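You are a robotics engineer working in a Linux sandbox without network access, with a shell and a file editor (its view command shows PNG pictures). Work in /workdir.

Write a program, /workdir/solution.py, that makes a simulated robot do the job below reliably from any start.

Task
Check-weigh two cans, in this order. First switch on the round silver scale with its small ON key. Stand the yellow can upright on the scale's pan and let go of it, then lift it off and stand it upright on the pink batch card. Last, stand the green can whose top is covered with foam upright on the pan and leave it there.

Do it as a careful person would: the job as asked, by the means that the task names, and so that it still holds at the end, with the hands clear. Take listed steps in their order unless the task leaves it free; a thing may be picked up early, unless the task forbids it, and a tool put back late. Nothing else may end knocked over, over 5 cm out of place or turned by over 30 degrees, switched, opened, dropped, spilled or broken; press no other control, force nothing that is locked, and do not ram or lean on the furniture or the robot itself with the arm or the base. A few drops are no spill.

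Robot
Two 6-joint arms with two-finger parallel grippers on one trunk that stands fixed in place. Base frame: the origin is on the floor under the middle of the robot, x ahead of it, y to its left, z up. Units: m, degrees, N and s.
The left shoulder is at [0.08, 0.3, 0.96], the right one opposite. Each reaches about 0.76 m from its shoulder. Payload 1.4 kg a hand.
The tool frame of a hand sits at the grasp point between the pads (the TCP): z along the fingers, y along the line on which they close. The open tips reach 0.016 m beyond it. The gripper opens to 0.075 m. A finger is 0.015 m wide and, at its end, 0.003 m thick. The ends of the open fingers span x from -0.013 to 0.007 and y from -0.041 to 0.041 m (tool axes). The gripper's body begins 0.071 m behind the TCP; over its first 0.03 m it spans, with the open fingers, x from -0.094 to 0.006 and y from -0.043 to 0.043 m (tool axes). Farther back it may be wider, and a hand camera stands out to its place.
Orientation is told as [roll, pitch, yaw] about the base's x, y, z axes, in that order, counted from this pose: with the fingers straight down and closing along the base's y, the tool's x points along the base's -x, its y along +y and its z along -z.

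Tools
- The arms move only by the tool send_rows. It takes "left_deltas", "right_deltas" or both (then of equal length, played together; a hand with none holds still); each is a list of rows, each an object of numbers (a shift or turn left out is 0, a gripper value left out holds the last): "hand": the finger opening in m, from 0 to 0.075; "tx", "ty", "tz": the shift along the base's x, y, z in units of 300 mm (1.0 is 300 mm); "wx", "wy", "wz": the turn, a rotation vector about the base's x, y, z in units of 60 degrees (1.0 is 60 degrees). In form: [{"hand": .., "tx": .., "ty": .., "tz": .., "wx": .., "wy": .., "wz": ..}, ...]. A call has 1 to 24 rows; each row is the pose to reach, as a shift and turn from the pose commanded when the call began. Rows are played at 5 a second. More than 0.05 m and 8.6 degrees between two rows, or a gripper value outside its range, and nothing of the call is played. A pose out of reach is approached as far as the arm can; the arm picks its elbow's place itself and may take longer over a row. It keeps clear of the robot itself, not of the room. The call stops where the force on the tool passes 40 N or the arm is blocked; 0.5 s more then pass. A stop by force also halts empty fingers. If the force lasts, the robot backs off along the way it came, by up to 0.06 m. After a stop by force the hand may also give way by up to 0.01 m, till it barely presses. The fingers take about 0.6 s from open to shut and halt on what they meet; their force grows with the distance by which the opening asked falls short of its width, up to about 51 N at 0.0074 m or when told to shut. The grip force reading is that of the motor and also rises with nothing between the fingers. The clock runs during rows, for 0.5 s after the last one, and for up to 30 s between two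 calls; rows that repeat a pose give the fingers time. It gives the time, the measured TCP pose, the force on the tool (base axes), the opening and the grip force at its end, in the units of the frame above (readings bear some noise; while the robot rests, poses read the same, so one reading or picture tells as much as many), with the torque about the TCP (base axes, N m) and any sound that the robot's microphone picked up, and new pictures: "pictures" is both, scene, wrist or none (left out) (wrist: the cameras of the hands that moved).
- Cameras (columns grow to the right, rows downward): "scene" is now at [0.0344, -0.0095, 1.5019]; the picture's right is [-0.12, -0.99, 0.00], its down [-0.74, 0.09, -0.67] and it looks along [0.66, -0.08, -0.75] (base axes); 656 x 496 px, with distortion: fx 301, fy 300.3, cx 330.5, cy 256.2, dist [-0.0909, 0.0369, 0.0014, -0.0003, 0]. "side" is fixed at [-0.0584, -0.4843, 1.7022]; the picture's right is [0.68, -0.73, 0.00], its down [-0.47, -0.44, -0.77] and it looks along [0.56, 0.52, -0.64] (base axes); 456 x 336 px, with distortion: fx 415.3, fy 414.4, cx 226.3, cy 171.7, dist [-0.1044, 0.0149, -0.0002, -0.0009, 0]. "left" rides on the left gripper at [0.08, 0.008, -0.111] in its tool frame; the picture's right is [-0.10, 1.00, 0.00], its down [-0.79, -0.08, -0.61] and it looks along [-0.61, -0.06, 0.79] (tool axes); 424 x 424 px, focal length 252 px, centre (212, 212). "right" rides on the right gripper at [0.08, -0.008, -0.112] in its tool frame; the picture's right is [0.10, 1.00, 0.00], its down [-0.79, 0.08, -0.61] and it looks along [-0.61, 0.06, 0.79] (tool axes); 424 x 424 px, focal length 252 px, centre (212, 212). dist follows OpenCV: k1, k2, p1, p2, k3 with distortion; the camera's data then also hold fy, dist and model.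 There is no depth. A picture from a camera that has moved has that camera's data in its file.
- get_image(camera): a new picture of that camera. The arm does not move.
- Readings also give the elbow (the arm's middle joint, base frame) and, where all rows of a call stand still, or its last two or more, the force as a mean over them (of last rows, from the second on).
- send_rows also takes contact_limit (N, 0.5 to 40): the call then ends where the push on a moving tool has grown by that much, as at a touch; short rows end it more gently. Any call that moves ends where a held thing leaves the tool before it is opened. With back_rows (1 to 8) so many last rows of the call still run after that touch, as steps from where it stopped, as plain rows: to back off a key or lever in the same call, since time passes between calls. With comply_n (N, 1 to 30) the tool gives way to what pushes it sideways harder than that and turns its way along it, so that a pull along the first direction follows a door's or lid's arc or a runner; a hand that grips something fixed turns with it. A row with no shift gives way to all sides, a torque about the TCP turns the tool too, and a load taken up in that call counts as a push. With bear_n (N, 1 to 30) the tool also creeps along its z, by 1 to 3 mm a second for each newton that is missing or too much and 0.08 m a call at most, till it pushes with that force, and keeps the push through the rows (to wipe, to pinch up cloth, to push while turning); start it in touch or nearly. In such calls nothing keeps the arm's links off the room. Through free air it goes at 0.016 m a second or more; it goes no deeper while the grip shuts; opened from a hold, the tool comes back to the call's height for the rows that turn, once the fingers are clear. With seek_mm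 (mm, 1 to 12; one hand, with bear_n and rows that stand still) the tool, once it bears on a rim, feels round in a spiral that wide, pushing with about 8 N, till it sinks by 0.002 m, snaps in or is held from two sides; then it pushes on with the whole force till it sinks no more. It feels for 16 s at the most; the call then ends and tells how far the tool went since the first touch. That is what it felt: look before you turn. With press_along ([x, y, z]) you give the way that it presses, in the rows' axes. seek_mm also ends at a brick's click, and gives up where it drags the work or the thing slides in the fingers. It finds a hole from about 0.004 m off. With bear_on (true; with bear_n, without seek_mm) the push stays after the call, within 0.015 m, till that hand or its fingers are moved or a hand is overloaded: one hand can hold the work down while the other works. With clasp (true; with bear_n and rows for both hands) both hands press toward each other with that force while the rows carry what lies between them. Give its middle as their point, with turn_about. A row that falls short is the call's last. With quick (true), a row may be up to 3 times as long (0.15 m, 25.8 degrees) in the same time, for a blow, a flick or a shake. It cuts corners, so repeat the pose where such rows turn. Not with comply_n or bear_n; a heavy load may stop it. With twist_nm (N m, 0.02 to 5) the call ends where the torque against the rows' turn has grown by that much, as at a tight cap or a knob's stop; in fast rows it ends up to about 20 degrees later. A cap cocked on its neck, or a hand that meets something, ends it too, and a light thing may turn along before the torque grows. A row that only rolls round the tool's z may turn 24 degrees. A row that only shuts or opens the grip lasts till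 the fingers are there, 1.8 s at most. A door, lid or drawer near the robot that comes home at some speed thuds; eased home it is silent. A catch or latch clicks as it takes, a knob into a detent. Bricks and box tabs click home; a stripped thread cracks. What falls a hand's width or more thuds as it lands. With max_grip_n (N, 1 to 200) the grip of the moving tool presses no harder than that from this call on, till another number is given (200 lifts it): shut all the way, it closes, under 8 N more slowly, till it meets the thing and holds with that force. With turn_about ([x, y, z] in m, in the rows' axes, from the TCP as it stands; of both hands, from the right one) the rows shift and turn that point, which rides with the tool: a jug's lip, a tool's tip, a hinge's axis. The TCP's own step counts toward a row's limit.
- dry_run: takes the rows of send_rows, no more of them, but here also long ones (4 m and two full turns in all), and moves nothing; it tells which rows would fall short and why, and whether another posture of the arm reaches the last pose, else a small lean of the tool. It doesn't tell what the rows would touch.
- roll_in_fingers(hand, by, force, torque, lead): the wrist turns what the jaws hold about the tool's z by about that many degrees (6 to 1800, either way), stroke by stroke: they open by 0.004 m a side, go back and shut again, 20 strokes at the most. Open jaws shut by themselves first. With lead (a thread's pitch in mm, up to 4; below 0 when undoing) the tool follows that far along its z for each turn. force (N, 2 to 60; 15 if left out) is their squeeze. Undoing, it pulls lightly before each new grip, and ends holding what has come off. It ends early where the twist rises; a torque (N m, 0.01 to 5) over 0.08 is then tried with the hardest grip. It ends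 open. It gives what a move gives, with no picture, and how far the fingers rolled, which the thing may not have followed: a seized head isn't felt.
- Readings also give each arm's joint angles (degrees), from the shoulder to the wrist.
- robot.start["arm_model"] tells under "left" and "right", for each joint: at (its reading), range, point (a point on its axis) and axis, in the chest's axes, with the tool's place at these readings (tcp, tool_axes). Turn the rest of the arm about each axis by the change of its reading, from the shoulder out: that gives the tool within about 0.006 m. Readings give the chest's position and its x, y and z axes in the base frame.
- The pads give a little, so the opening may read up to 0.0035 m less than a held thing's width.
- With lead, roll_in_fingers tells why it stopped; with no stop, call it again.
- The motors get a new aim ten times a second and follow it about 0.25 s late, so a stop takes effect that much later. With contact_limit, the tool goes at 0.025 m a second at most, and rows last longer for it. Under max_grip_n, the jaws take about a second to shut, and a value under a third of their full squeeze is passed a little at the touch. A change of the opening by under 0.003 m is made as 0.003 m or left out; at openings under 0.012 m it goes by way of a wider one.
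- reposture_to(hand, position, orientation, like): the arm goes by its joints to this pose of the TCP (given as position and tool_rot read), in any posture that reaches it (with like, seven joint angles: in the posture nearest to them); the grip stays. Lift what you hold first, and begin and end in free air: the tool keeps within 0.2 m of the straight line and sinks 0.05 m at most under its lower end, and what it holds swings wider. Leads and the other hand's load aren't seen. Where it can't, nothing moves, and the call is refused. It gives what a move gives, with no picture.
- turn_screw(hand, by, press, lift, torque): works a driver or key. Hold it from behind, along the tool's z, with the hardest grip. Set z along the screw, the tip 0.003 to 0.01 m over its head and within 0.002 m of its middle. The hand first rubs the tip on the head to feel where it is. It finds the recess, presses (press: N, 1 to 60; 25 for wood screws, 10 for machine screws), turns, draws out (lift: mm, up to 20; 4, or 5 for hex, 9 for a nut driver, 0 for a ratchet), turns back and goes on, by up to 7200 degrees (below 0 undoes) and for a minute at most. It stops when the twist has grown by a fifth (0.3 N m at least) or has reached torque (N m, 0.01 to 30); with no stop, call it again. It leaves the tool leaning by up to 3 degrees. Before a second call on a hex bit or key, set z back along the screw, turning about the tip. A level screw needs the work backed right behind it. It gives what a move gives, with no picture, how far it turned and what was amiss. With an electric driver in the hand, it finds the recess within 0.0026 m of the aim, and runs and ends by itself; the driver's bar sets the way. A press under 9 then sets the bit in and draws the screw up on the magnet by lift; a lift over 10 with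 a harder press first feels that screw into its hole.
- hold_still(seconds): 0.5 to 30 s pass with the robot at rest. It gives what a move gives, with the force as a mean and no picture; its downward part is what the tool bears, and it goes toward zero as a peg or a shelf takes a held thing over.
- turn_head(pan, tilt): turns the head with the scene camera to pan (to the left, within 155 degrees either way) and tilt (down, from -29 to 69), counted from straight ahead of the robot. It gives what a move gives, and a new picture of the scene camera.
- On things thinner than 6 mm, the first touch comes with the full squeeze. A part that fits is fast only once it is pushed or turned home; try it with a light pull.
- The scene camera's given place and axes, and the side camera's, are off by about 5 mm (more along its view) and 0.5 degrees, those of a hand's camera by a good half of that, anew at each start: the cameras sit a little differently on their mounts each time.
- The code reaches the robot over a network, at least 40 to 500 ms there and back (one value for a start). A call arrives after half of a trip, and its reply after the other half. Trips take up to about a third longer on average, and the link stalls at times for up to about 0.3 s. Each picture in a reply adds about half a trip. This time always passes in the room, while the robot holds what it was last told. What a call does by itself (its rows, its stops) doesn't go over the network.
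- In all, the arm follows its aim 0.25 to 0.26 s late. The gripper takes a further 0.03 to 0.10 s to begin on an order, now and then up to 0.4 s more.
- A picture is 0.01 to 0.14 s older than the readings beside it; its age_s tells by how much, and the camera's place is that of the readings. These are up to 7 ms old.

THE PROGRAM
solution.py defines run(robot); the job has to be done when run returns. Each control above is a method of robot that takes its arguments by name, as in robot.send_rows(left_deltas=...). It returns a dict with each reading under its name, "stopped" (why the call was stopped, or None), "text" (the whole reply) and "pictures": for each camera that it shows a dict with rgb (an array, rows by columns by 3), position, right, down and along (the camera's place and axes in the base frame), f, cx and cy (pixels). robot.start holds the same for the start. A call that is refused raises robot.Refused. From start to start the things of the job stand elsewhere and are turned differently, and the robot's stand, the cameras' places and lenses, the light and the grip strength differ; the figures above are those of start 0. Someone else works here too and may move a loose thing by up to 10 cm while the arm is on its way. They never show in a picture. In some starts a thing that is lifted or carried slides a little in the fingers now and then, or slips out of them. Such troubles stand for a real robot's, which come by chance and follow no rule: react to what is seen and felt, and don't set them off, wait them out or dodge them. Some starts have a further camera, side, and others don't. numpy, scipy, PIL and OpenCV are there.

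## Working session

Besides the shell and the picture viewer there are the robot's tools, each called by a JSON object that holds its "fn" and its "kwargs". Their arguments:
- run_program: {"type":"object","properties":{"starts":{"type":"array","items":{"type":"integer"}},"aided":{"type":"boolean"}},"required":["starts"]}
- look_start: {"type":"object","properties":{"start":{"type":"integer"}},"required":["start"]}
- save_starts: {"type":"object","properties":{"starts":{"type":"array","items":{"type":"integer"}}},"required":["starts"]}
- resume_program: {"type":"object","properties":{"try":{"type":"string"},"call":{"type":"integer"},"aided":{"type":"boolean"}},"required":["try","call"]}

Start 0 reads:
t: 0.0
left_position: [0.3065, 0.2989, 1.0332]
left_tool_rot: [-0.4, -0.3, -0.3]
left_force: [-0.4, -0.4, 0.3]
left_wrist_torque: [-0.03, -0.03, 0.0]
left_gripper_width: 0.075
left_finger_force: 0.1
left_joint angles: [0.0, 4.8, 0.0, 87.4, 87.5, 89.6, -0.3]
left_elbow: [0.1018, 0.2998, 1.223]
right_position: [0.2372, -0.4625, 1.0342]
right_tool_rot: [-0.3, -0.1, -0.2]
right_force: [-0.8, 0.7, -0.6]
right_wrist_torque: [-0.01, -0.01, -0.03]
right_gripper_width: 0.075
right_finger_force: 0.1
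right_joint angles: [-36.2, 1.4, 0.0, 90.7, 87.6, 90.2, -36.0]
right_elbow: [0.081, -0.3149, 1.2238]
chest position: [0.0001, -0.0, 0.96]
chest axes: [[1.0, 0.0, 0.0], [0.0, 1.0, 0.0], [0.0, 0.0, 1.0]]
head pan, tilt: [-6.7, 48.3]
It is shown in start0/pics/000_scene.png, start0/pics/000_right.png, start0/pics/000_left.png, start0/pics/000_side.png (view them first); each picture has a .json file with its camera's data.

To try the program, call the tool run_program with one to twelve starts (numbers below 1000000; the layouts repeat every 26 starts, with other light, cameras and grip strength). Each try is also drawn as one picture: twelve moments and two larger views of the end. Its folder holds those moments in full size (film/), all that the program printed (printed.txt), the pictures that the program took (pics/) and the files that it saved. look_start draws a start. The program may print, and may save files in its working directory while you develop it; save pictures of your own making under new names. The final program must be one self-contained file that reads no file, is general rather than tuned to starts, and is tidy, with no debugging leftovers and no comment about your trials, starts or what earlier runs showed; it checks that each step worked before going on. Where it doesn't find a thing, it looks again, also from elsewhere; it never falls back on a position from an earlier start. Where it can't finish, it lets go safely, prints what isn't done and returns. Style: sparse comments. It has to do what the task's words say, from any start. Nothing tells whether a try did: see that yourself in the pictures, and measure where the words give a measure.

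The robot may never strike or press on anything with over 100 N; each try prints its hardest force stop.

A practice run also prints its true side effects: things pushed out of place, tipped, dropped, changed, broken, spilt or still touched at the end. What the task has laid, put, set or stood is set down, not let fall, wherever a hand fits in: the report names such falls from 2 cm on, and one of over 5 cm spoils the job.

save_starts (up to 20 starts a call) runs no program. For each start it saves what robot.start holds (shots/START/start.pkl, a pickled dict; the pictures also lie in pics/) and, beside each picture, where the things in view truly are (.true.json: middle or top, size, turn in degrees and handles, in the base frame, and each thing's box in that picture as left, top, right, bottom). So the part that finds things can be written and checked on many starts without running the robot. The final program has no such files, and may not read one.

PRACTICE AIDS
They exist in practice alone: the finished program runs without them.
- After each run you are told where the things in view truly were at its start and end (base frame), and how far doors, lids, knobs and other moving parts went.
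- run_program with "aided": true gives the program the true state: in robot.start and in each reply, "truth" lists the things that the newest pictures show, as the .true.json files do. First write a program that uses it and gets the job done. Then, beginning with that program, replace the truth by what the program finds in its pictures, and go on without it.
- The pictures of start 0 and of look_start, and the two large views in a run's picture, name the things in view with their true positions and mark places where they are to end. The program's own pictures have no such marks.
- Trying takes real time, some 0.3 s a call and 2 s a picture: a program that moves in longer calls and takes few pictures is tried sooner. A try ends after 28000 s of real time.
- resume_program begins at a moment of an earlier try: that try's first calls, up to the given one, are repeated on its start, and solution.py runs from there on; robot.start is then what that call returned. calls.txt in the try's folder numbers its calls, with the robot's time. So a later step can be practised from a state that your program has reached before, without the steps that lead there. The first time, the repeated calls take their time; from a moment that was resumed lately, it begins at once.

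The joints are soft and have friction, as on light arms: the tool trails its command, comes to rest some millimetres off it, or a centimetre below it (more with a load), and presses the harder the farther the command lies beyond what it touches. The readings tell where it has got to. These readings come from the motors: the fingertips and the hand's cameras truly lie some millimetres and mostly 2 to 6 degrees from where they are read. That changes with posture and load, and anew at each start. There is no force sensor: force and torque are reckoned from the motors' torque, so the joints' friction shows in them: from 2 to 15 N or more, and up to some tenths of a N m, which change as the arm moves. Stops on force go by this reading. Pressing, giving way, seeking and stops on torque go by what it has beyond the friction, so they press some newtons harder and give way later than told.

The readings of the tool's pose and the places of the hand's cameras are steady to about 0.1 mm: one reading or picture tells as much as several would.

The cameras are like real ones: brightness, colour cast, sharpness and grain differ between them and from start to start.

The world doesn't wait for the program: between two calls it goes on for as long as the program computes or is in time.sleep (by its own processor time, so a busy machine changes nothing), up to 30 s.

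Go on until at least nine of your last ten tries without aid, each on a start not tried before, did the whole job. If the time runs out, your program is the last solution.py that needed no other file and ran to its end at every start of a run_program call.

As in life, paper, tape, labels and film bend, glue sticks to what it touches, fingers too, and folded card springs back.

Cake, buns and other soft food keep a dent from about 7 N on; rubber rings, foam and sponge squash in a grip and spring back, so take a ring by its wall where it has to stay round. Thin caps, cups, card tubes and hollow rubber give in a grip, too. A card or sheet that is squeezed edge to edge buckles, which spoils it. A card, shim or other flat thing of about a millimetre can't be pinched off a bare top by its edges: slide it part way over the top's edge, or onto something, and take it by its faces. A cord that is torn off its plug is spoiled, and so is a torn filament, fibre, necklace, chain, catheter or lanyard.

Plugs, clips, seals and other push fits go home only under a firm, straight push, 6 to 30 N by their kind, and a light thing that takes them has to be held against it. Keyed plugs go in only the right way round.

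```bash
cd /workdir; ls -laR . | head -50; cat start0/pics/*.json; nproc; free -g; python3 -V; pip list 2>/dev/null
```

```text
.:
total 16
drwxr-xr-x  4 agent agent 4096 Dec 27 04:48 .
drwxr-xr-x 22 root  root  4096 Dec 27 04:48 ..
drwxr-xr-x  2 agent agent 4096 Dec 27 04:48 pics
drwxr-xr-x  3 agent agent 4096 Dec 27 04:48 start0

./pics:
total 8
drwxr-xr-x 2 agent agent 4096 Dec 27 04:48 .
drwxr-xr-x 4 agent agent 4096 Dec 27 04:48 ..

./start0:
total 12
drwxr-xr-x 3 agent agent 4096 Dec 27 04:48 .
drwxr-xr-x 4 agent agent 4096 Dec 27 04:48 ..
drwxr-xr-x 2 agent agent 4096 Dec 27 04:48 pics

./start0/pics:
total 1328
drwxr-xr-x 2 agent agent   4096 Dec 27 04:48 .
drwxr-xr-x 3 agent agent   4096 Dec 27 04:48 ..
-rw-r--r-- 1 agent agent    198 Jan  1  1970 000_left.json
-rw-r--r-- 1 agent agent 224197 Jan  1  1970 000_left.png
-rw-r--r-- 1 agent agent    200 Jan  1  1970 000_right.json
-rw-r--r-- 1 agent agent 302138 Jan  1  1970 000_right.png
-rw-r--r-- 1 agent agent    279 Jan  1  1970 000_scene.json
-rw-r--r-- 1 agent agent 559487 Jan  1  1970 000_scene.png
-rw-r--r-- 1 agent agent    280 Jan  1  1970 000_side.json
-rw-r--r-- 1 agent agent 244112 Jan  1  1970 000_side.png
{"position": [0.2257, 0.3078, 1.145], "right": [0.1033, 0.9946, -0.007], "down": [0.7826, -0.0769, 0.6178], "along": [0.6139, -0.0693, -0.7863], "f": 252.5, "cx": 212.0, "cy": 212.0, "age_s": 0.039}{"position": [0.1575, -0.4699, 1.1466], "right": [-0.0933, 0.9956, -0.0068], "down": [0.7858, 0.0779, 0.6135], "along": [0.6114, 0.0519, -0.7896], "f": 252.5, "cx": 212.0, "cy": 212.0, "age_s": 0.019}{"position": [0.0344, -0.0095, 1.5019], "right": [-0.1173, -0.9931, 0.0], "down": [-0.7411, 0.0876, -0.6657], "along": [0.6611, -0.0781, -0.7463], "f": 301.0, "cx": 330.5, "cy": 256.2, "fy": 300.3, "dist": [-0.0909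, 0.0369, 0.0014, -0.0003, 0], "model": "radial", "age_s": 0.021}{"position": [-0.0584, -0.4843, 1.7022], "right": [0.6802, -0.7331, 0.0], "down": [-0.4705, -0.4366, -0.7668], "along": [0.5621, 0.5216, -0.6419], "f": 415.3, "cx": 226.3, "cy": 171.7, "fy": 414.4, "dist": [-0.1044, 0.0149, -0.0002, -0.0009, 0], "model": "radial", "age_s": 0.099}2
               total        used        free      shared  buff/cache   available
Mem:               3           0           3           0           0           3
Swap:              0           0           0
Python 3.13.15
```

View /workdir/start0/pics/000_scene.png

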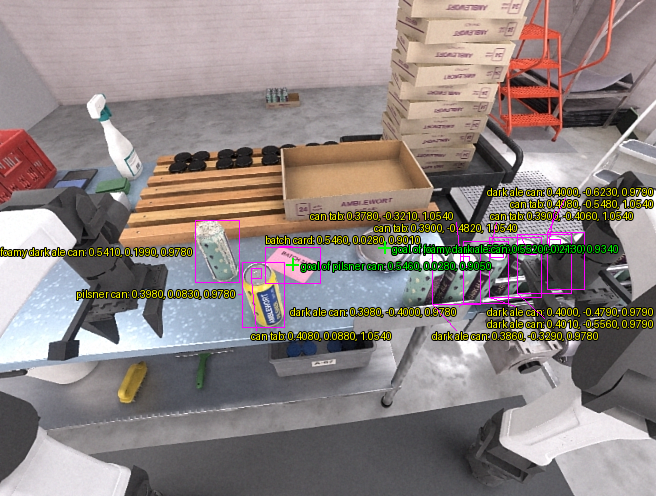

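View /workdir/start0/pics/000_right.png

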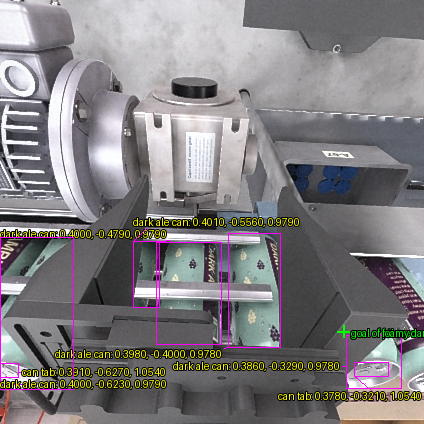

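View /workdir/start0/pics/000_left.png

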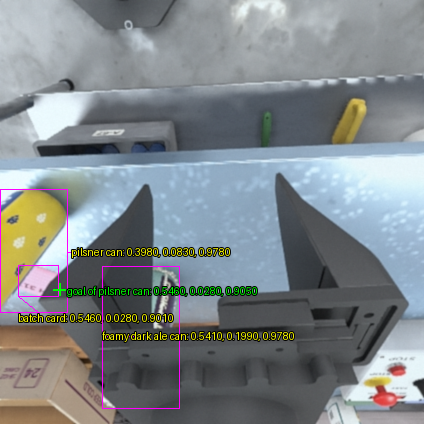

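View /workdir/start0/pics/000_side.png

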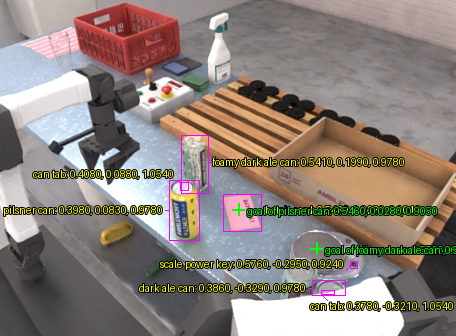

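{"fn": "save_starts", "kwargs": {"starts": [0,1,2,3,4,5,6,7,8,9,10,11,12,13,14,15,16,17,18,19]}}

```text
shots/0: start.pkl, pics/000_scene.true.json, pics/000_right.true.json, pics/000_left.true.json, pics/000_side.true.json
shots/1: start.pkl, pics/000_scene.true.json, pics/000_right.true.json, pics/000_left.true.json, pics/000_side.true.json
shots/2: start.pkl, pics/000_scene.true.json, pics/000_right.true.json, pics/000_left.true.json, pics/000_side.true.json
shots/3: start.pkl, pics/000_scene.true.json, pics/000_right.true.json, pics/000_left.true.json, pics/000_side.true.json
shots/4: start.pkl, pics/000_scene.true.json, pics/000_right.true.json, pics/000_left.true.json, pics/000_side.true.json
shots/5: start.pkl, pics/000_scene.true.json, pics/000_right.true.json, pics/000_left.true.json, pics/000_side.true.json
shots/6: start.pkl, pics/000_scene.true.json, pics/000_right.true.json, pics/000_left.true.json, pics/000_side.true.json
shots/7: start.pkl, pics/000_scene.true.json, pics/000_right.true.json, pics/000_left.true.json, pics/000_side.true.json
shots/8: start.pkl, pics/000_scene.true.json, pics/000_right.true.json, pics/000_left.true.json, pics/000_side.true.json
shots/9: start.pkl, pics/000_scene.true.json, pics/000_right.true.json, pics/000_left.true.json, pics/000_side.true.json
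shots/10: start.pkl, pics/000_scene.true.json, pics/000_right.true.json, pics/000_left.true.json, pics/000_side.true.json
shots/11: start.pkl, pics/000_scene.true.json, pics/000_right.true.json, pics/000_left.true.json, pics/000_side.true.json
shots/12: start.pkl, pics/000_scene.true.json, pics/000_right.true.json, pics/000_left.true.json, pics/000_side.true.json
shots/13: start.pkl, pics/000_scene.true.json, pics/000_right.true.json, pics/000_left.true.json, pics/000_side.true.json
shots/14: start.pkl, pics/000_scene.true.json, pics/000_right.true.json, pics/000_left.true.json, pics/000_side.true.json
shots/15: start.pkl, pics/000_scene.true.json, pics/000_right.true.json, pics/000_left.true.json, pics/000_side.true.json
shots/16: start.pkl, pics/000_scene.true.json, pics/000_right.true.json, pics/000_left.true.json, pics/000_side.true.json
shots/17: start.pkl, pics/000_scene.true.json, pics/000_right.true.json, pics/000_left.true.json, pics/000_side.true.json
shots/18: start.pkl, pics/000_scene.true.json, pics/000_right.true.json, pics/000_left.true.json, pics/000_side.true.json
shots/19: start.pkl, pics/000_scene.true.json, pics/000_right.true.json, pics/000_left.true.json, pics/000_side.true.json
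```

{"fn": "save_starts", "kwargs": {"starts": [20,21,22,23,24,25,26,27,28,29,30,31,32,33,34,35,36,37,38,39]}}

```text
shots/20: start.pkl, pics/000_scene.true.json, pics/000_right.true.json, pics/000_left.true.json, pics/000_side.true.json
shots/21: start.pkl, pics/000_scene.true.json, pics/000_right.true.json, pics/000_left.true.json, pics/000_side.true.json
shots/22: start.pkl, pics/000_scene.true.json, pics/000_right.true.json, pics/000_left.true.json, pics/000_side.true.json
shots/23: start.pkl, pics/000_scene.true.json, pics/000_right.true.json, pics/000_left.true.json, pics/000_side.true.json
shots/24: start.pkl, pics/000_scene.true.json, pics/000_right.true.json, pics/000_left.true.json, pics/000_side.true.json
shots/25: start.pkl, pics/000_scene.true.json, pics/000_right.true.json, pics/000_left.true.json, pics/000_side.true.json
shots/26: start.pkl, pics/000_scene.true.json, pics/000_right.true.json, pics/000_left.true.json, pics/000_side.true.json
shots/27: start.pkl, pics/000_scene.true.json, pics/000_right.true.json, pics/000_left.true.json, pics/000_side.true.json
shots/28: start.pkl, pics/000_scene.true.json, pics/000_right.true.json, pics/000_left.true.json, pics/000_side.true.json
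shots/29: start.pkl, pics/000_scene.true.json, pics/000_right.true.json, pics/000_left.true.json, pics/000_side.true.json
shots/30: start.pkl, pics/000_scene.true.json, pics/000_right.true.json, pics/000_left.true.json, pics/000_side.true.json
shots/31: start.pkl, pics/000_scene.true.json, pics/000_right.true.json, pics/000_left.true.json, pics/000_side.true.json
shots/32: start.pkl, pics/000_scene.true.json, pics/000_right.true.json, pics/000_left.true.json, pics/000_side.true.json
shots/33: start.pkl, pics/000_scene.true.json, pics/000_right.true.json, pics/000_left.true.json, pics/000_side.true.json
shots/34: start.pkl, pics/000_scene.true.json, pics/000_right.true.json, pics/000_left.true.json, pics/000_side.true.json
shots/35: start.pkl, pics/000_scene.true.json, pics/000_right.true.json, pics/000_left.true.json, pics/000_side.true.json
shots/36: start.pkl, pics/000_scene.true.json, pics/000_right.true.json, pics/000_left.true.json, pics/000_side.true.json
shots/37: start.pkl, pics/000_scene.true.json, pics/000_right.true.json, pics/000_left.true.json, pics/000_side.true.json
shots/38: start.pkl, pics/000_scene.true.json, pics/000_right.true.json, pics/000_left.true.json, pics/000_side.true.json
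shots/39: start.pkl, pics/000_scene.true.json, pics/000_right.true.json, pics/000_left.true.json, pics/000_side.true.json
```

```bash
cd /workdir; python3 -c "
import pickle, numpy as np, json
d=pickle.load(open('shots/0/start.pkl','rb'))
for k,v in d.items():
    if k=='pictures':
        for c,p in v.items(): print(c,{a:(b.shape if a=='rgb' else b) for a,b in p.items()})
    else: print(k, repr(v))
"; for c in scene side left right; do echo $c; cat shots/0/pics/000_$c.true.json; echo; done
```

```text
stopped None
text 't: 0.0\nleft_position: [0.3065, 0.2989, 1.0332]\nleft_tool_rot: [-0.4, -0.3, -0.3]\nleft_force: [-0.4, -0.4, 0.3]\nleft_wrist_torque: [-0.03, -0.03, 0.0]\nleft_gripper_width: 0.075\nleft_finger_force: 0.1\nleft_joint angles: [0.0, 4.8, 0.0, 87.4, 87.5, 89.6, -0.3]\nleft_elbow: [0.1018, 0.2998, 1.223]\nright_position: [0.2372, -0.4625, 1.0342]\nright_tool_rot: [-0.3, -0.1, -0.2]\nright_force: [-0.8, 0.7, -0.6]\nright_wrist_torque: [-0.01, -0.01, -0.03]\nright_gripper_width: 0.075\nright_finger_force: 0.1\nright_joint angles: [-36.2, 1.4, 0.0, 90.7, 87.6, 90.2, -36.0]\nright_elbow: [0.081, -0.3149, 1.2238]\nchest position: [0.0001, -0.0, 0.96]\nchest axes: [[1.0, 0.0, 0.0], [0.0, 1.0, 0.0], [0.0, 0.0, 1.0]]\nhead pan, tilt: [-6.7, 48.3]'
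t 0.0
left_position [0.3065, 0.2989, 1.0332]
left_tool_rot [-0.4, -0.3, -0.3]
left_force [-0.4, -0.4, 0.3]
left_wrist_torque [-0.03, -0.03, 0.0]
left_gripper_width 0.075
left_finger_force 0.1
left_joint angles [0.0, 4.8, 0.0, 87.4, 87.5, 89.6, -0.3]
left_elbow [0.1018, 0.2998, 1.223]
right_position [0.2372, -0.4625, 1.0342]
right_tool_rot [-0.3, -0.1, -0.2]
right_force [-0.8, 0.7, -0.6]
right_wrist_torque [-0.01, -0.01, -0.03]
right_gripper_width 0.075
right_finger_force 0.1
right_joint angles [-36.2, 1.4, 0.0, 90.7, 87.6, 90.2, -36.0]
right_elbow [0.081, -0.3149, 1.2238]
chest position [0.0001, -0.0, 0.96]
chest axes [[1.0, 0.0, 0.0], [0.0, 1.0, 0.0], [0.0, 0.0, 1.0]]
head pan, tilt [-6.7, 48.3]
scene {'position': array([ 0.0344, -0.0095,  1.5019]), 'right': array([-0.1173, -0.9931,  0.    ]), 'down': array([-0.7411,  0.0876, -0.6657]), 'along': array([ 0.6611, -0.0781, -0.7463]), 'f': 301.0, 'cx': 330.5, 'cy': 256.2, 'fy': 300.3, 'dist': array([-0.0909,  0.0369,  0.0014, -0.0003,  0.    ]), 'model': 'radial', 'age_s': 0.021, 'rgb': (496, 656, 3)}
right {'position': array([ 0.1575, -0.4699,  1.1466]), 'right': array([-0.0933,  0.9956, -0.0068]), 'down': array([0.7858, 0.0779, 0.6135]), 'along': array([ 0.6114,  0.0519, -0.7896]), 'f': 252.5, 'cx': 212.0, 'cy': 212.0, 'age_s': 0.019, 'rgb': (424, 424, 3)}
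left {'position': array([0.2257, 0.3078, 1.145 ]), 'right': array([ 0.1033,  0.9946, -0.007 ]), 'down': array([ 0.7826, -0.0769,  0.6178]), 'along': array([ 0.6139, -0.0693, -0.7863]), 'f': 252.5, 'cx': 212.0, 'cy': 212.0, 'age_s': 0.039, 'rgb': (424, 424, 3)}
side {'position': array([-0.0584, -0.4843,  1.7022]), 'right': array([ 0.6802, -0.7331,  0.    ]), 'down': array([-0.4705, -0.4366, -0.7668]), 'along': array([ 0.5621,  0.5216, -0.6419]), 'f': 415.3, 'cx': 226.3, 'cy': 171.7, 'fy': 414.4, 'dist': array([-0.1044,  0.0149, -0.0002, -0.0009,  0.    ]), 'model': 'radial', 'age_s': 0.099, 'rgb': (336, 456, 3)}
arm_model {'left': {'at': [0.03, 4.79, 0.0, 87.38, 87.49, 89.6, -0.25], 'range': [[-148.0, 173.0], [-88.0, 118.0], [0.0, 0.0], [2.0, 175.0], [-88.0, 88.0], [2.0, 178.0], [-118.0, 118.0]], 'point': [[0.06, 0.3, -0.0409], [0.08, 0.3, 0.0], [0.08, 0.3, 0.0], [0.1021, 0.3, 0.2631], [0.3492, 0.2998, 0.3137], [0.3891, 0.2998, 0.24], [0.3498, 0.2996, 0.2044]], 'axis': [[0.0, 0.0, -1.0], [0.0005, 1.0, 0.0], [0.0, 0.0, 0.0], [0.0005, 1.0, 0.0], [0.0005, 1.0, 0.0], [1.0, -0.0005, 0.0059], [-0.0059, 0.007, 1.0]], 'slides': [False, False, False, False, False, False, False], 'tcp': [0.3066, 0.2989, 0.0732], 'tool_axes': [[-1.0, 0.0049, -0.0059], [0.0049, 1.0, -0.007], [0.0059, -0.007, -1.0]]}, 'right': {'at': [-36.21, 1.36, 0.0, 90.74, 87.61, 90.2, -36.0], 'range': [[-148.0, 173.0], [-88.0, 118.0], [0.0, 0.0], [2.0, 175.0], [-88.0, 88.0], [2.0, 178.0], [-118.0, 118.0]], 'point': [[0.06, -0.3, -0.0409], [0.0762, -0.3118, 0.0], [0.0762, -0.3118, 0.0], [0.0812, -0.3155, 0.2639], [0.2805, -0.4614, 0.3149], [0.3127, -0.485, 0.2411], [0.2809, -0.4619, 0.2056]], 'axis': [[0.0, 0.0, 1.0], [0.5907, 0.8069, 0.0], [0.0, 0.0, 0.0], [0.5907, 0.8069, 0.0], [0.5907, 0.8069, 0.0], [-0.8069, 0.5907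, -0.0052], [0.0021, -0.0059, -1.0]], 'slides': [False, False, False, False, False, False, False], 'tcp': [0.2372, -0.4625, 0.0745], 'tool_axes': [[-1.0, 0.0037, -0.0021], [0.0037, 1.0, -0.0059], [0.0021, -0.0059, -1.0]]}}
scene
{"time_s": 0.0, "things": [{"name": "scale power key", "centre": [0.576, -0.295, 0.924], "handles": [[0.576, -0.295, 0.925]], "moves": "slides", "axis": [0.0, 0.0, -1.0], "now": -0.0, "shut_open": [0.0, 0.002]}, {"name": "pilsner can", "centre": [0.398, 0.083, 0.978], "size": [0.066, 0.066, 0.157], "yaw": -63.0, "tilt": 0, "foot_top_z": [0.9, 1.057], "box": [242, 262, 284, 327]}, {"name": "scale pan", "top": [0.552, -0.213, 0.934], "size": [0.084, 0.084], "yaw": -90.0}, {"name": "batch card", "centre": [0.546, 0.028, 0.901], "size": [0.127, 0.076, 0.002], "yaw": -127.0, "tilt": 0, "foot_top_z": [0.9, 0.902], "box": [265, 247, 320, 283]}, {"name": "foamy dark ale can", "centre": [0.541, 0.199, 0.978], "size": [0.066, 0.066, 0.157], "yaw": 24.0, "tilt": 0, "foot_top_z": [0.9, 1.057], "box": [195, 220, 239, 282]}, {"name": "can tab", "centre": [0.39, -0.482, 1.054], "handles": [[0.383, -0.484, 1.054]], "moves": "turns", "axis": [-0.28, 0.96, 0.0], "pivot": [0.4, -0.479, 1.053], "now": -0.0, "shut_open": [0.0, 85.0], "box": [524, 244, 536, 254]}, {"name": "can tab", "centre": [0.39, -0.406, 1.054], "handles": [[0.384, -0.411, 1.054]], "moves": "turns", "axis": [-0.61, 0.79, 0.0], "pivot": [0.398, -0.4, 1.053], "now": -0.0, "shut_open": [0.0, 85.0], "box": [490, 249, 503, 257]}, {"name": "dark ale can", "centre": [0.4, -0.479, 0.979], "size": [0.066, 0.066, 0.157], "yaw": 26.0, "tilt": 0, "foot_top_z": [0.9, 1.057], "box": [489, 237, 541, 297]}, {"name": "dark ale can", "centre": [0.398, -0.4, 0.978], "size": [0.066, 0.066, 0.157], "yaw": 38.0, "tilt":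 0, "foot_top_z": [0.9, 1.057], "box": [463, 241, 508, 303]}, {"name": "can tab", "centre": [0.408, -0.548, 1.054], "handles": [[0.413, -0.543, 1.054]], "moves": "turns", "axis": [0.72, -0.69, 0.0], "pivot": [0.401, -0.556, 1.053], "now": -0.0, "shut_open": [0.0, 85.0], "box": [549, 239, 560, 246]}, {"name": "dark ale can", "centre": [0.401, -0.556, 0.979], "size": [0.066, 0.066, 0.157], "yaw": -74.0, "tilt": 0, "foot_top_z": [0.9, 1.057], "box": [517, 234, 571, 293]}, {"name": "can tab", "centre": [0.378, -0.321, 1.054], "handles": [[0.373, -0.316, 1.054]], "moves": "turns", "axis": [0.71, 0.71, 0.0], "pivot": [0.386, -0.329, 1.053], "now": -0.0, "shut_open": [0.0, 85.0], "box": [460, 256, 469, 266]}, {"name": "dark ale can", "centre": [0.386, -0.329, 0.978], "size": [0.066, 0.066, 0.157], "yaw": 5.0, "tilt": 0, "foot_top_z": [0.9, 1.057], "box": [432, 248, 480, 304]}, {"name": "can tab", "centre": [0.391, -0.627, 1.054], "handles": [[0.384, -0.629, 1.054]], "moves": "turns", "axis": [-0.37, 0.93, 0.0], "pivot": [0.4, -0.623, 1.053], "now": -0.0, "shut_open": [0.0, 85.0]}, {"name": "can tab", "centre": [0.408, 0.088, 1.054], "handles": [[0.414, 0.091, 1.054]], "moves": "turns", "axis": [0.46, -0.89, 0.0], "pivot": [0.398, 0.083, 1.053], "now": -0.0, "shut_open": [0.0, 85.0], "box": [251, 268, 261, 278]}, {"name": "dark ale can", "centre": [0.4, -0.623, 0.979], "size": [0.066, 0.066, 0.157], "yaw": 172.0, "tilt": 0, "foot_top_z": [0.9, 1.057], "box": [547, 232, 584, 289]}]}
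side
{"time_s": 0.0, "things": [{"name": "scale power key", "centre": [0.576, -0.295, 0.924], "handles": [[0.576, -0.295, 0.925]], "moves": "slides", "axis": [0.0, 0.0, -1.0], "now": -0.0, "shut_open": [0.0, 0.002], "box": [350, 261, 357, 268]}, {"name": "pilsner can", "centre": [0.398, 0.083, 0.978], "size": [0.066, 0.066, 0.157], "yaw": -63.0, "tilt": 0, "foot_top_z": [0.9, 1.057], "box": [169, 180, 199, 240]}, {"name": "scale pan", "top": [0.552, -0.213, 0.934], "size": [0.084, 0.084], "yaw": -90.0}, {"name": "batch card", "centre": [0.546, 0.028, 0.901], "size": [0.127, 0.076, 0.002], "yaw": -127.0, "tilt": 0, "foot_top_z": [0.9, 0.902], "box": [223, 194, 261, 231]}, {"name": "foamy dark ale can", "centre": [0.541, 0.199, 0.978], "size": [0.066, 0.066, 0.157], "yaw": 24.0, "tilt": 0, "foot_top_z": [0.9, 1.057], "box": [181, 135, 208, 193]}, {"name": "can tab", "centre": [0.39, -0.482, 1.054], "handles": [[0.383, -0.484, 1.054]], "moves": "turns", "axis": [-0.28, 0.96, 0.0], "pivot": [0.4, -0.479, 1.053], "now": -0.0, "shut_open": [0.0, 85.0]}, {"name": "can tab", "centre": [0.39, -0.406, 1.054], "handles": [[0.384, -0.411, 1.054]], "moves": "turns", "axis": [-0.61, 0.79, 0.0], "pivot": [0.398, -0.4, 1.053], "now": -0.0, "shut_open": [0.0, 85.0]}, {"name": "dark ale can", "centre": [0.4, -0.479, 0.979], "size": [0.066, 0.066, 0.157], "yaw": 26.0, "tilt": 0, "foot_top_z": [0.9, 1.057]}, {"name": "dark ale can", "centre": [0.398, -0.4, 0.978], "size": [0.066, 0.066, 0.157], "yaw": 38.0, "tilt": 0, "foot_top_z": [0.9, 1.057]}, {"name": "can tab", "centre": [0.408, -0.548, 1.054], "handles": [[0.413, -0.543, 1.054]], "moves": "turns", "axis": [0.72, -0.69, 0.0], "pivot": [0.401, -0.556, 1.053], "now": -0.0, "shut_open": [0.0, 85.0]}, {"name": "dark ale can", "centre": [0.401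, -0.556, 0.979], "size": [0.066, 0.066, 0.157], "yaw": -74.0, "tilt": 0, "foot_top_z": [0.9, 1.057]}, {"name": "can tab", "centre": [0.378, -0.321, 1.054], "handles": [[0.373, -0.316, 1.054]], "moves": "turns", "axis": [0.71, 0.71, 0.0], "pivot": [0.386, -0.329, 1.053], "now": -0.0, "shut_open": [0.0, 85.0], "box": [321, 290, 334, 294]}, {"name": "dark ale can", "centre": [0.386, -0.329, 0.978], "size": [0.066, 0.066, 0.157], "yaw": 5.0, "tilt": 0, "foot_top_z": [0.9, 1.057], "box": [312, 280, 345, 295]}, {"name": "can tab", "centre": [0.391, -0.627, 1.054], "handles": [[0.384, -0.629, 1.054]], "moves": "turns", "axis": [-0.37, 0.93, 0.0], "pivot": [0.4, -0.623, 1.053], "now": -0.0, "shut_open": [0.0, 85.0]}, {"name": "can tab", "centre": [0.408, 0.088, 1.054], "handles": [[0.414, 0.091, 1.054]], "moves": "turns", "axis": [0.46, -0.89, 0.0], "pivot": [0.398, 0.083, 1.053], "now": -0.0, "shut_open": [0.0, 85.0], "box": [180, 182, 188, 190]}, {"name": "dark ale can", "centre": [0.4, -0.623, 0.979], "size": [0.066, 0.066, 0.157], "yaw": 172.0, "tilt": 0, "foot_top_z": [0.9, 1.057]}]}
left
{"time_s": 0.0, "things": [{"name": "scale power key", "centre": [0.576, -0.295, 0.924], "handles": [[0.576, -0.295, 0.925]], "moves": "slides", "axis": [0.0, 0.0, -1.0], "now": -0.0, "shut_open": [0.0, 0.002]}, {"name": "pilsner can", "centre": [0.398, 0.083, 0.978], "size": [0.066, 0.066, 0.157], "yaw": -63.0, "tilt": 0, "foot_top_z": [0.9, 1.057], "box": [0, 189, 67, 312]}, {"name": "scale pan", "top": [0.552, -0.213, 0.934], "size": [0.084, 0.084], "yaw": -90.0}, {"name": "batch card", "centre": [0.546, 0.028, 0.901], "size": [0.127, 0.076, 0.002], "yaw": -127.0, "tilt": 0, "foot_top_z": [0.9, 0.902], "box": [18, 265, 58, 296]}, {"name": "foamy dark ale can", "centre": [0.541, 0.199,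 0.978], "size": [0.066, 0.066, 0.157], "yaw": 24.0, "tilt": 0, "foot_top_z": [0.9, 1.057], "box": [102, 266, 179, 408]}, {"name": "can tab", "centre": [0.39, -0.482, 1.054], "handles": [[0.383, -0.484, 1.054]], "moves": "turns", "axis": [-0.28, 0.96, 0.0], "pivot": [0.4, -0.479, 1.053], "now": -0.0, "shut_open": [0.0, 85.0]}, {"name": "can tab", "centre": [0.39, -0.406, 1.054], "handles": [[0.384, -0.411, 1.054]], "moves": "turns", "axis": [-0.61, 0.79, 0.0], "pivot": [0.398, -0.4, 1.053], "now": -0.0, "shut_open": [0.0, 85.0]}, {"name": "dark ale can", "centre": [0.4, -0.479, 0.979], "size": [0.066, 0.066, 0.157], "yaw": 26.0, "tilt": 0, "foot_top_z": [0.9, 1.057]}, {"name": "dark ale can", "centre": [0.398, -0.4, 0.978], "size": [0.066, 0.066, 0.157], "yaw": 38.0, "tilt": 0, "foot_top_z": [0.9, 1.057]}, {"name": "can tab", "centre": [0.408, -0.548, 1.054], "handles": [[0.413, -0.543, 1.054]], "moves": "turns", "axis": [0.72, -0.69, 0.0], "pivot": [0.401, -0.556, 1.053], "now": -0.0, "shut_open": [0.0, 85.0]}, {"name": "dark ale can", "centre": [0.401, -0.556, 0.979], "size": [0.066, 0.066, 0.157], "yaw": -74.0, "tilt": 0, "foot_top_z": [0.9, 1.057]}, {"name": "can tab", "centre": [0.378, -0.321, 1.054], "handles": [[0.373, -0.316, 1.054]], "moves": "turns", "axis": [0.71, 0.71, 0.0], "pivot": [0.386, -0.329, 1.053], "now": -0.0, "shut_open": [0.0, 85.0]}, {"name": "dark ale can", "centre": [0.386, -0.329, 0.978], "size": [0.066, 0.066, 0.157], "yaw": 5.0, "tilt": 0, "foot_top_z": [0.9, 1.057]}, {"name": "can tab", "centre": [0.391, -0.627, 1.054], "handles": [[0.384, -0.629, 1.054]], "moves": "turns", "axis": [-0.37, 0.93, 0.0], "pivot": [0.4, -0.623, 1.053], "now": -0.0, "shut_open": [0.0, 85.0]}, {"name": "can tab", "centre": [0.408, 0.088, 1.054], "handles": [[0.414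, 0.091, 1.054]], "moves": "turns", "axis": [0.46, -0.89, 0.0], "pivot": [0.398, 0.083, 1.053], "now": -0.0, "shut_open": [0.0, 85.0]}, {"name": "dark ale can", "centre": [0.4, -0.623, 0.979], "size": [0.066, 0.066, 0.157], "yaw": 172.0, "tilt": 0, "foot_top_z": [0.9, 1.057]}]}
right
{"time_s": 0.0, "things": [{"name": "scale power key", "centre": [0.576, -0.295, 0.924], "handles": [[0.576, -0.295, 0.925]], "moves": "slides", "axis": [0.0, 0.0, -1.0], "now": -0.0, "shut_open": [0.0, 0.002]}, {"name": "pilsner can", "centre": [0.398, 0.083, 0.978], "size": [0.066, 0.066, 0.157], "yaw": -63.0, "tilt": 0, "foot_top_z": [0.9, 1.057]}, {"name": "scale pan", "top": [0.552, -0.213, 0.934], "size": [0.084, 0.084], "yaw": -90.0}, {"name": "batch card", "centre": [0.546, 0.028, 0.901], "size": [0.127, 0.076, 0.002], "yaw": -127.0, "tilt": 0, "foot_top_z": [0.9, 0.902]}, {"name": "foamy dark ale can", "centre": [0.541, 0.199, 0.978], "size": [0.066, 0.066, 0.157], "yaw": 24.0, "tilt": 0, "foot_top_z": [0.9, 1.057]}, {"name": "can tab", "centre": [0.39, -0.482, 1.054], "handles": [[0.383, -0.484, 1.054]], "moves": "turns", "axis": [-0.28, 0.96, 0.0], "pivot": [0.4, -0.479, 1.053], "now": -0.0, "shut_open": [0.0, 85.0]}, {"name": "can tab", "centre": [0.39, -0.406, 1.054], "handles": [[0.384, -0.411, 1.054]], "moves": "turns", "axis": [-0.61, 0.79, 0.0], "pivot": [0.398, -0.4, 1.053], "now": -0.0, "shut_open": [0.0, 85.0]}, {"name": "dark ale can", "centre": [0.4, -0.479, 0.979], "size": [0.066, 0.066, 0.157], "yaw": 26.0, "tilt": 0, "foot_top_z": [0.9, 1.057], "box": [156, 242, 221, 344]}, {"name": "dark ale can", "centre": [0.398, -0.4, 0.978], "size": [0.066, 0.066, 0.157], "yaw": 38.0, "tilt": 0, "foot_top_z": [0.9, 1.057], "box": [228, 233, 280, 347]}, {"name": "can tab", "centre":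 [0.408, -0.548, 1.054], "handles": [[0.413, -0.543, 1.054]], "moves": "turns", "axis": [0.72, -0.69, 0.0], "pivot": [0.401, -0.556, 1.053], "now": -0.0, "shut_open": [0.0, 85.0]}, {"name": "dark ale can", "centre": [0.401, -0.556, 0.979], "size": [0.066, 0.066, 0.157], "yaw": -74.0, "tilt": 0, "foot_top_z": [0.9, 1.057], "box": [133, 241, 159, 307]}, {"name": "can tab", "centre": [0.378, -0.321, 1.054], "handles": [[0.373, -0.316, 1.054]], "moves": "turns", "axis": [0.71, 0.71, 0.0], "pivot": [0.386, -0.329, 1.053], "now": -0.0, "shut_open": [0.0, 85.0], "box": [354, 362, 388, 376]}, {"name": "dark ale can", "centre": [0.386, -0.329, 0.978], "size": [0.066, 0.066, 0.157], "yaw": 5.0, "tilt": 0, "foot_top_z": [0.9, 1.057], "box": [346, 335, 401, 388]}, {"name": "can tab", "centre": [0.391, -0.627, 1.054], "handles": [[0.384, -0.629, 1.054]], "moves": "turns", "axis": [-0.37, 0.93, 0.0], "pivot": [0.4, -0.623, 1.053], "now": -0.0, "shut_open": [0.0, 85.0], "box": [0, 363, 18, 377]}, {"name": "can tab", "centre": [0.408, 0.088, 1.054], "handles": [[0.414, 0.091, 1.054]], "moves": "turns", "axis": [0.46, -0.89, 0.0], "pivot": [0.398, 0.083, 1.053], "now": -0.0, "shut_open": [0.0, 85.0]}, {"name": "dark ale can", "centre": [0.4, -0.623, 0.979], "size": [0.066, 0.066, 0.157], "yaw": 172.0, "tilt": 0, "foot_top_z": [0.9, 1.057], "box": [0, 237, 73, 389]}]}
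```

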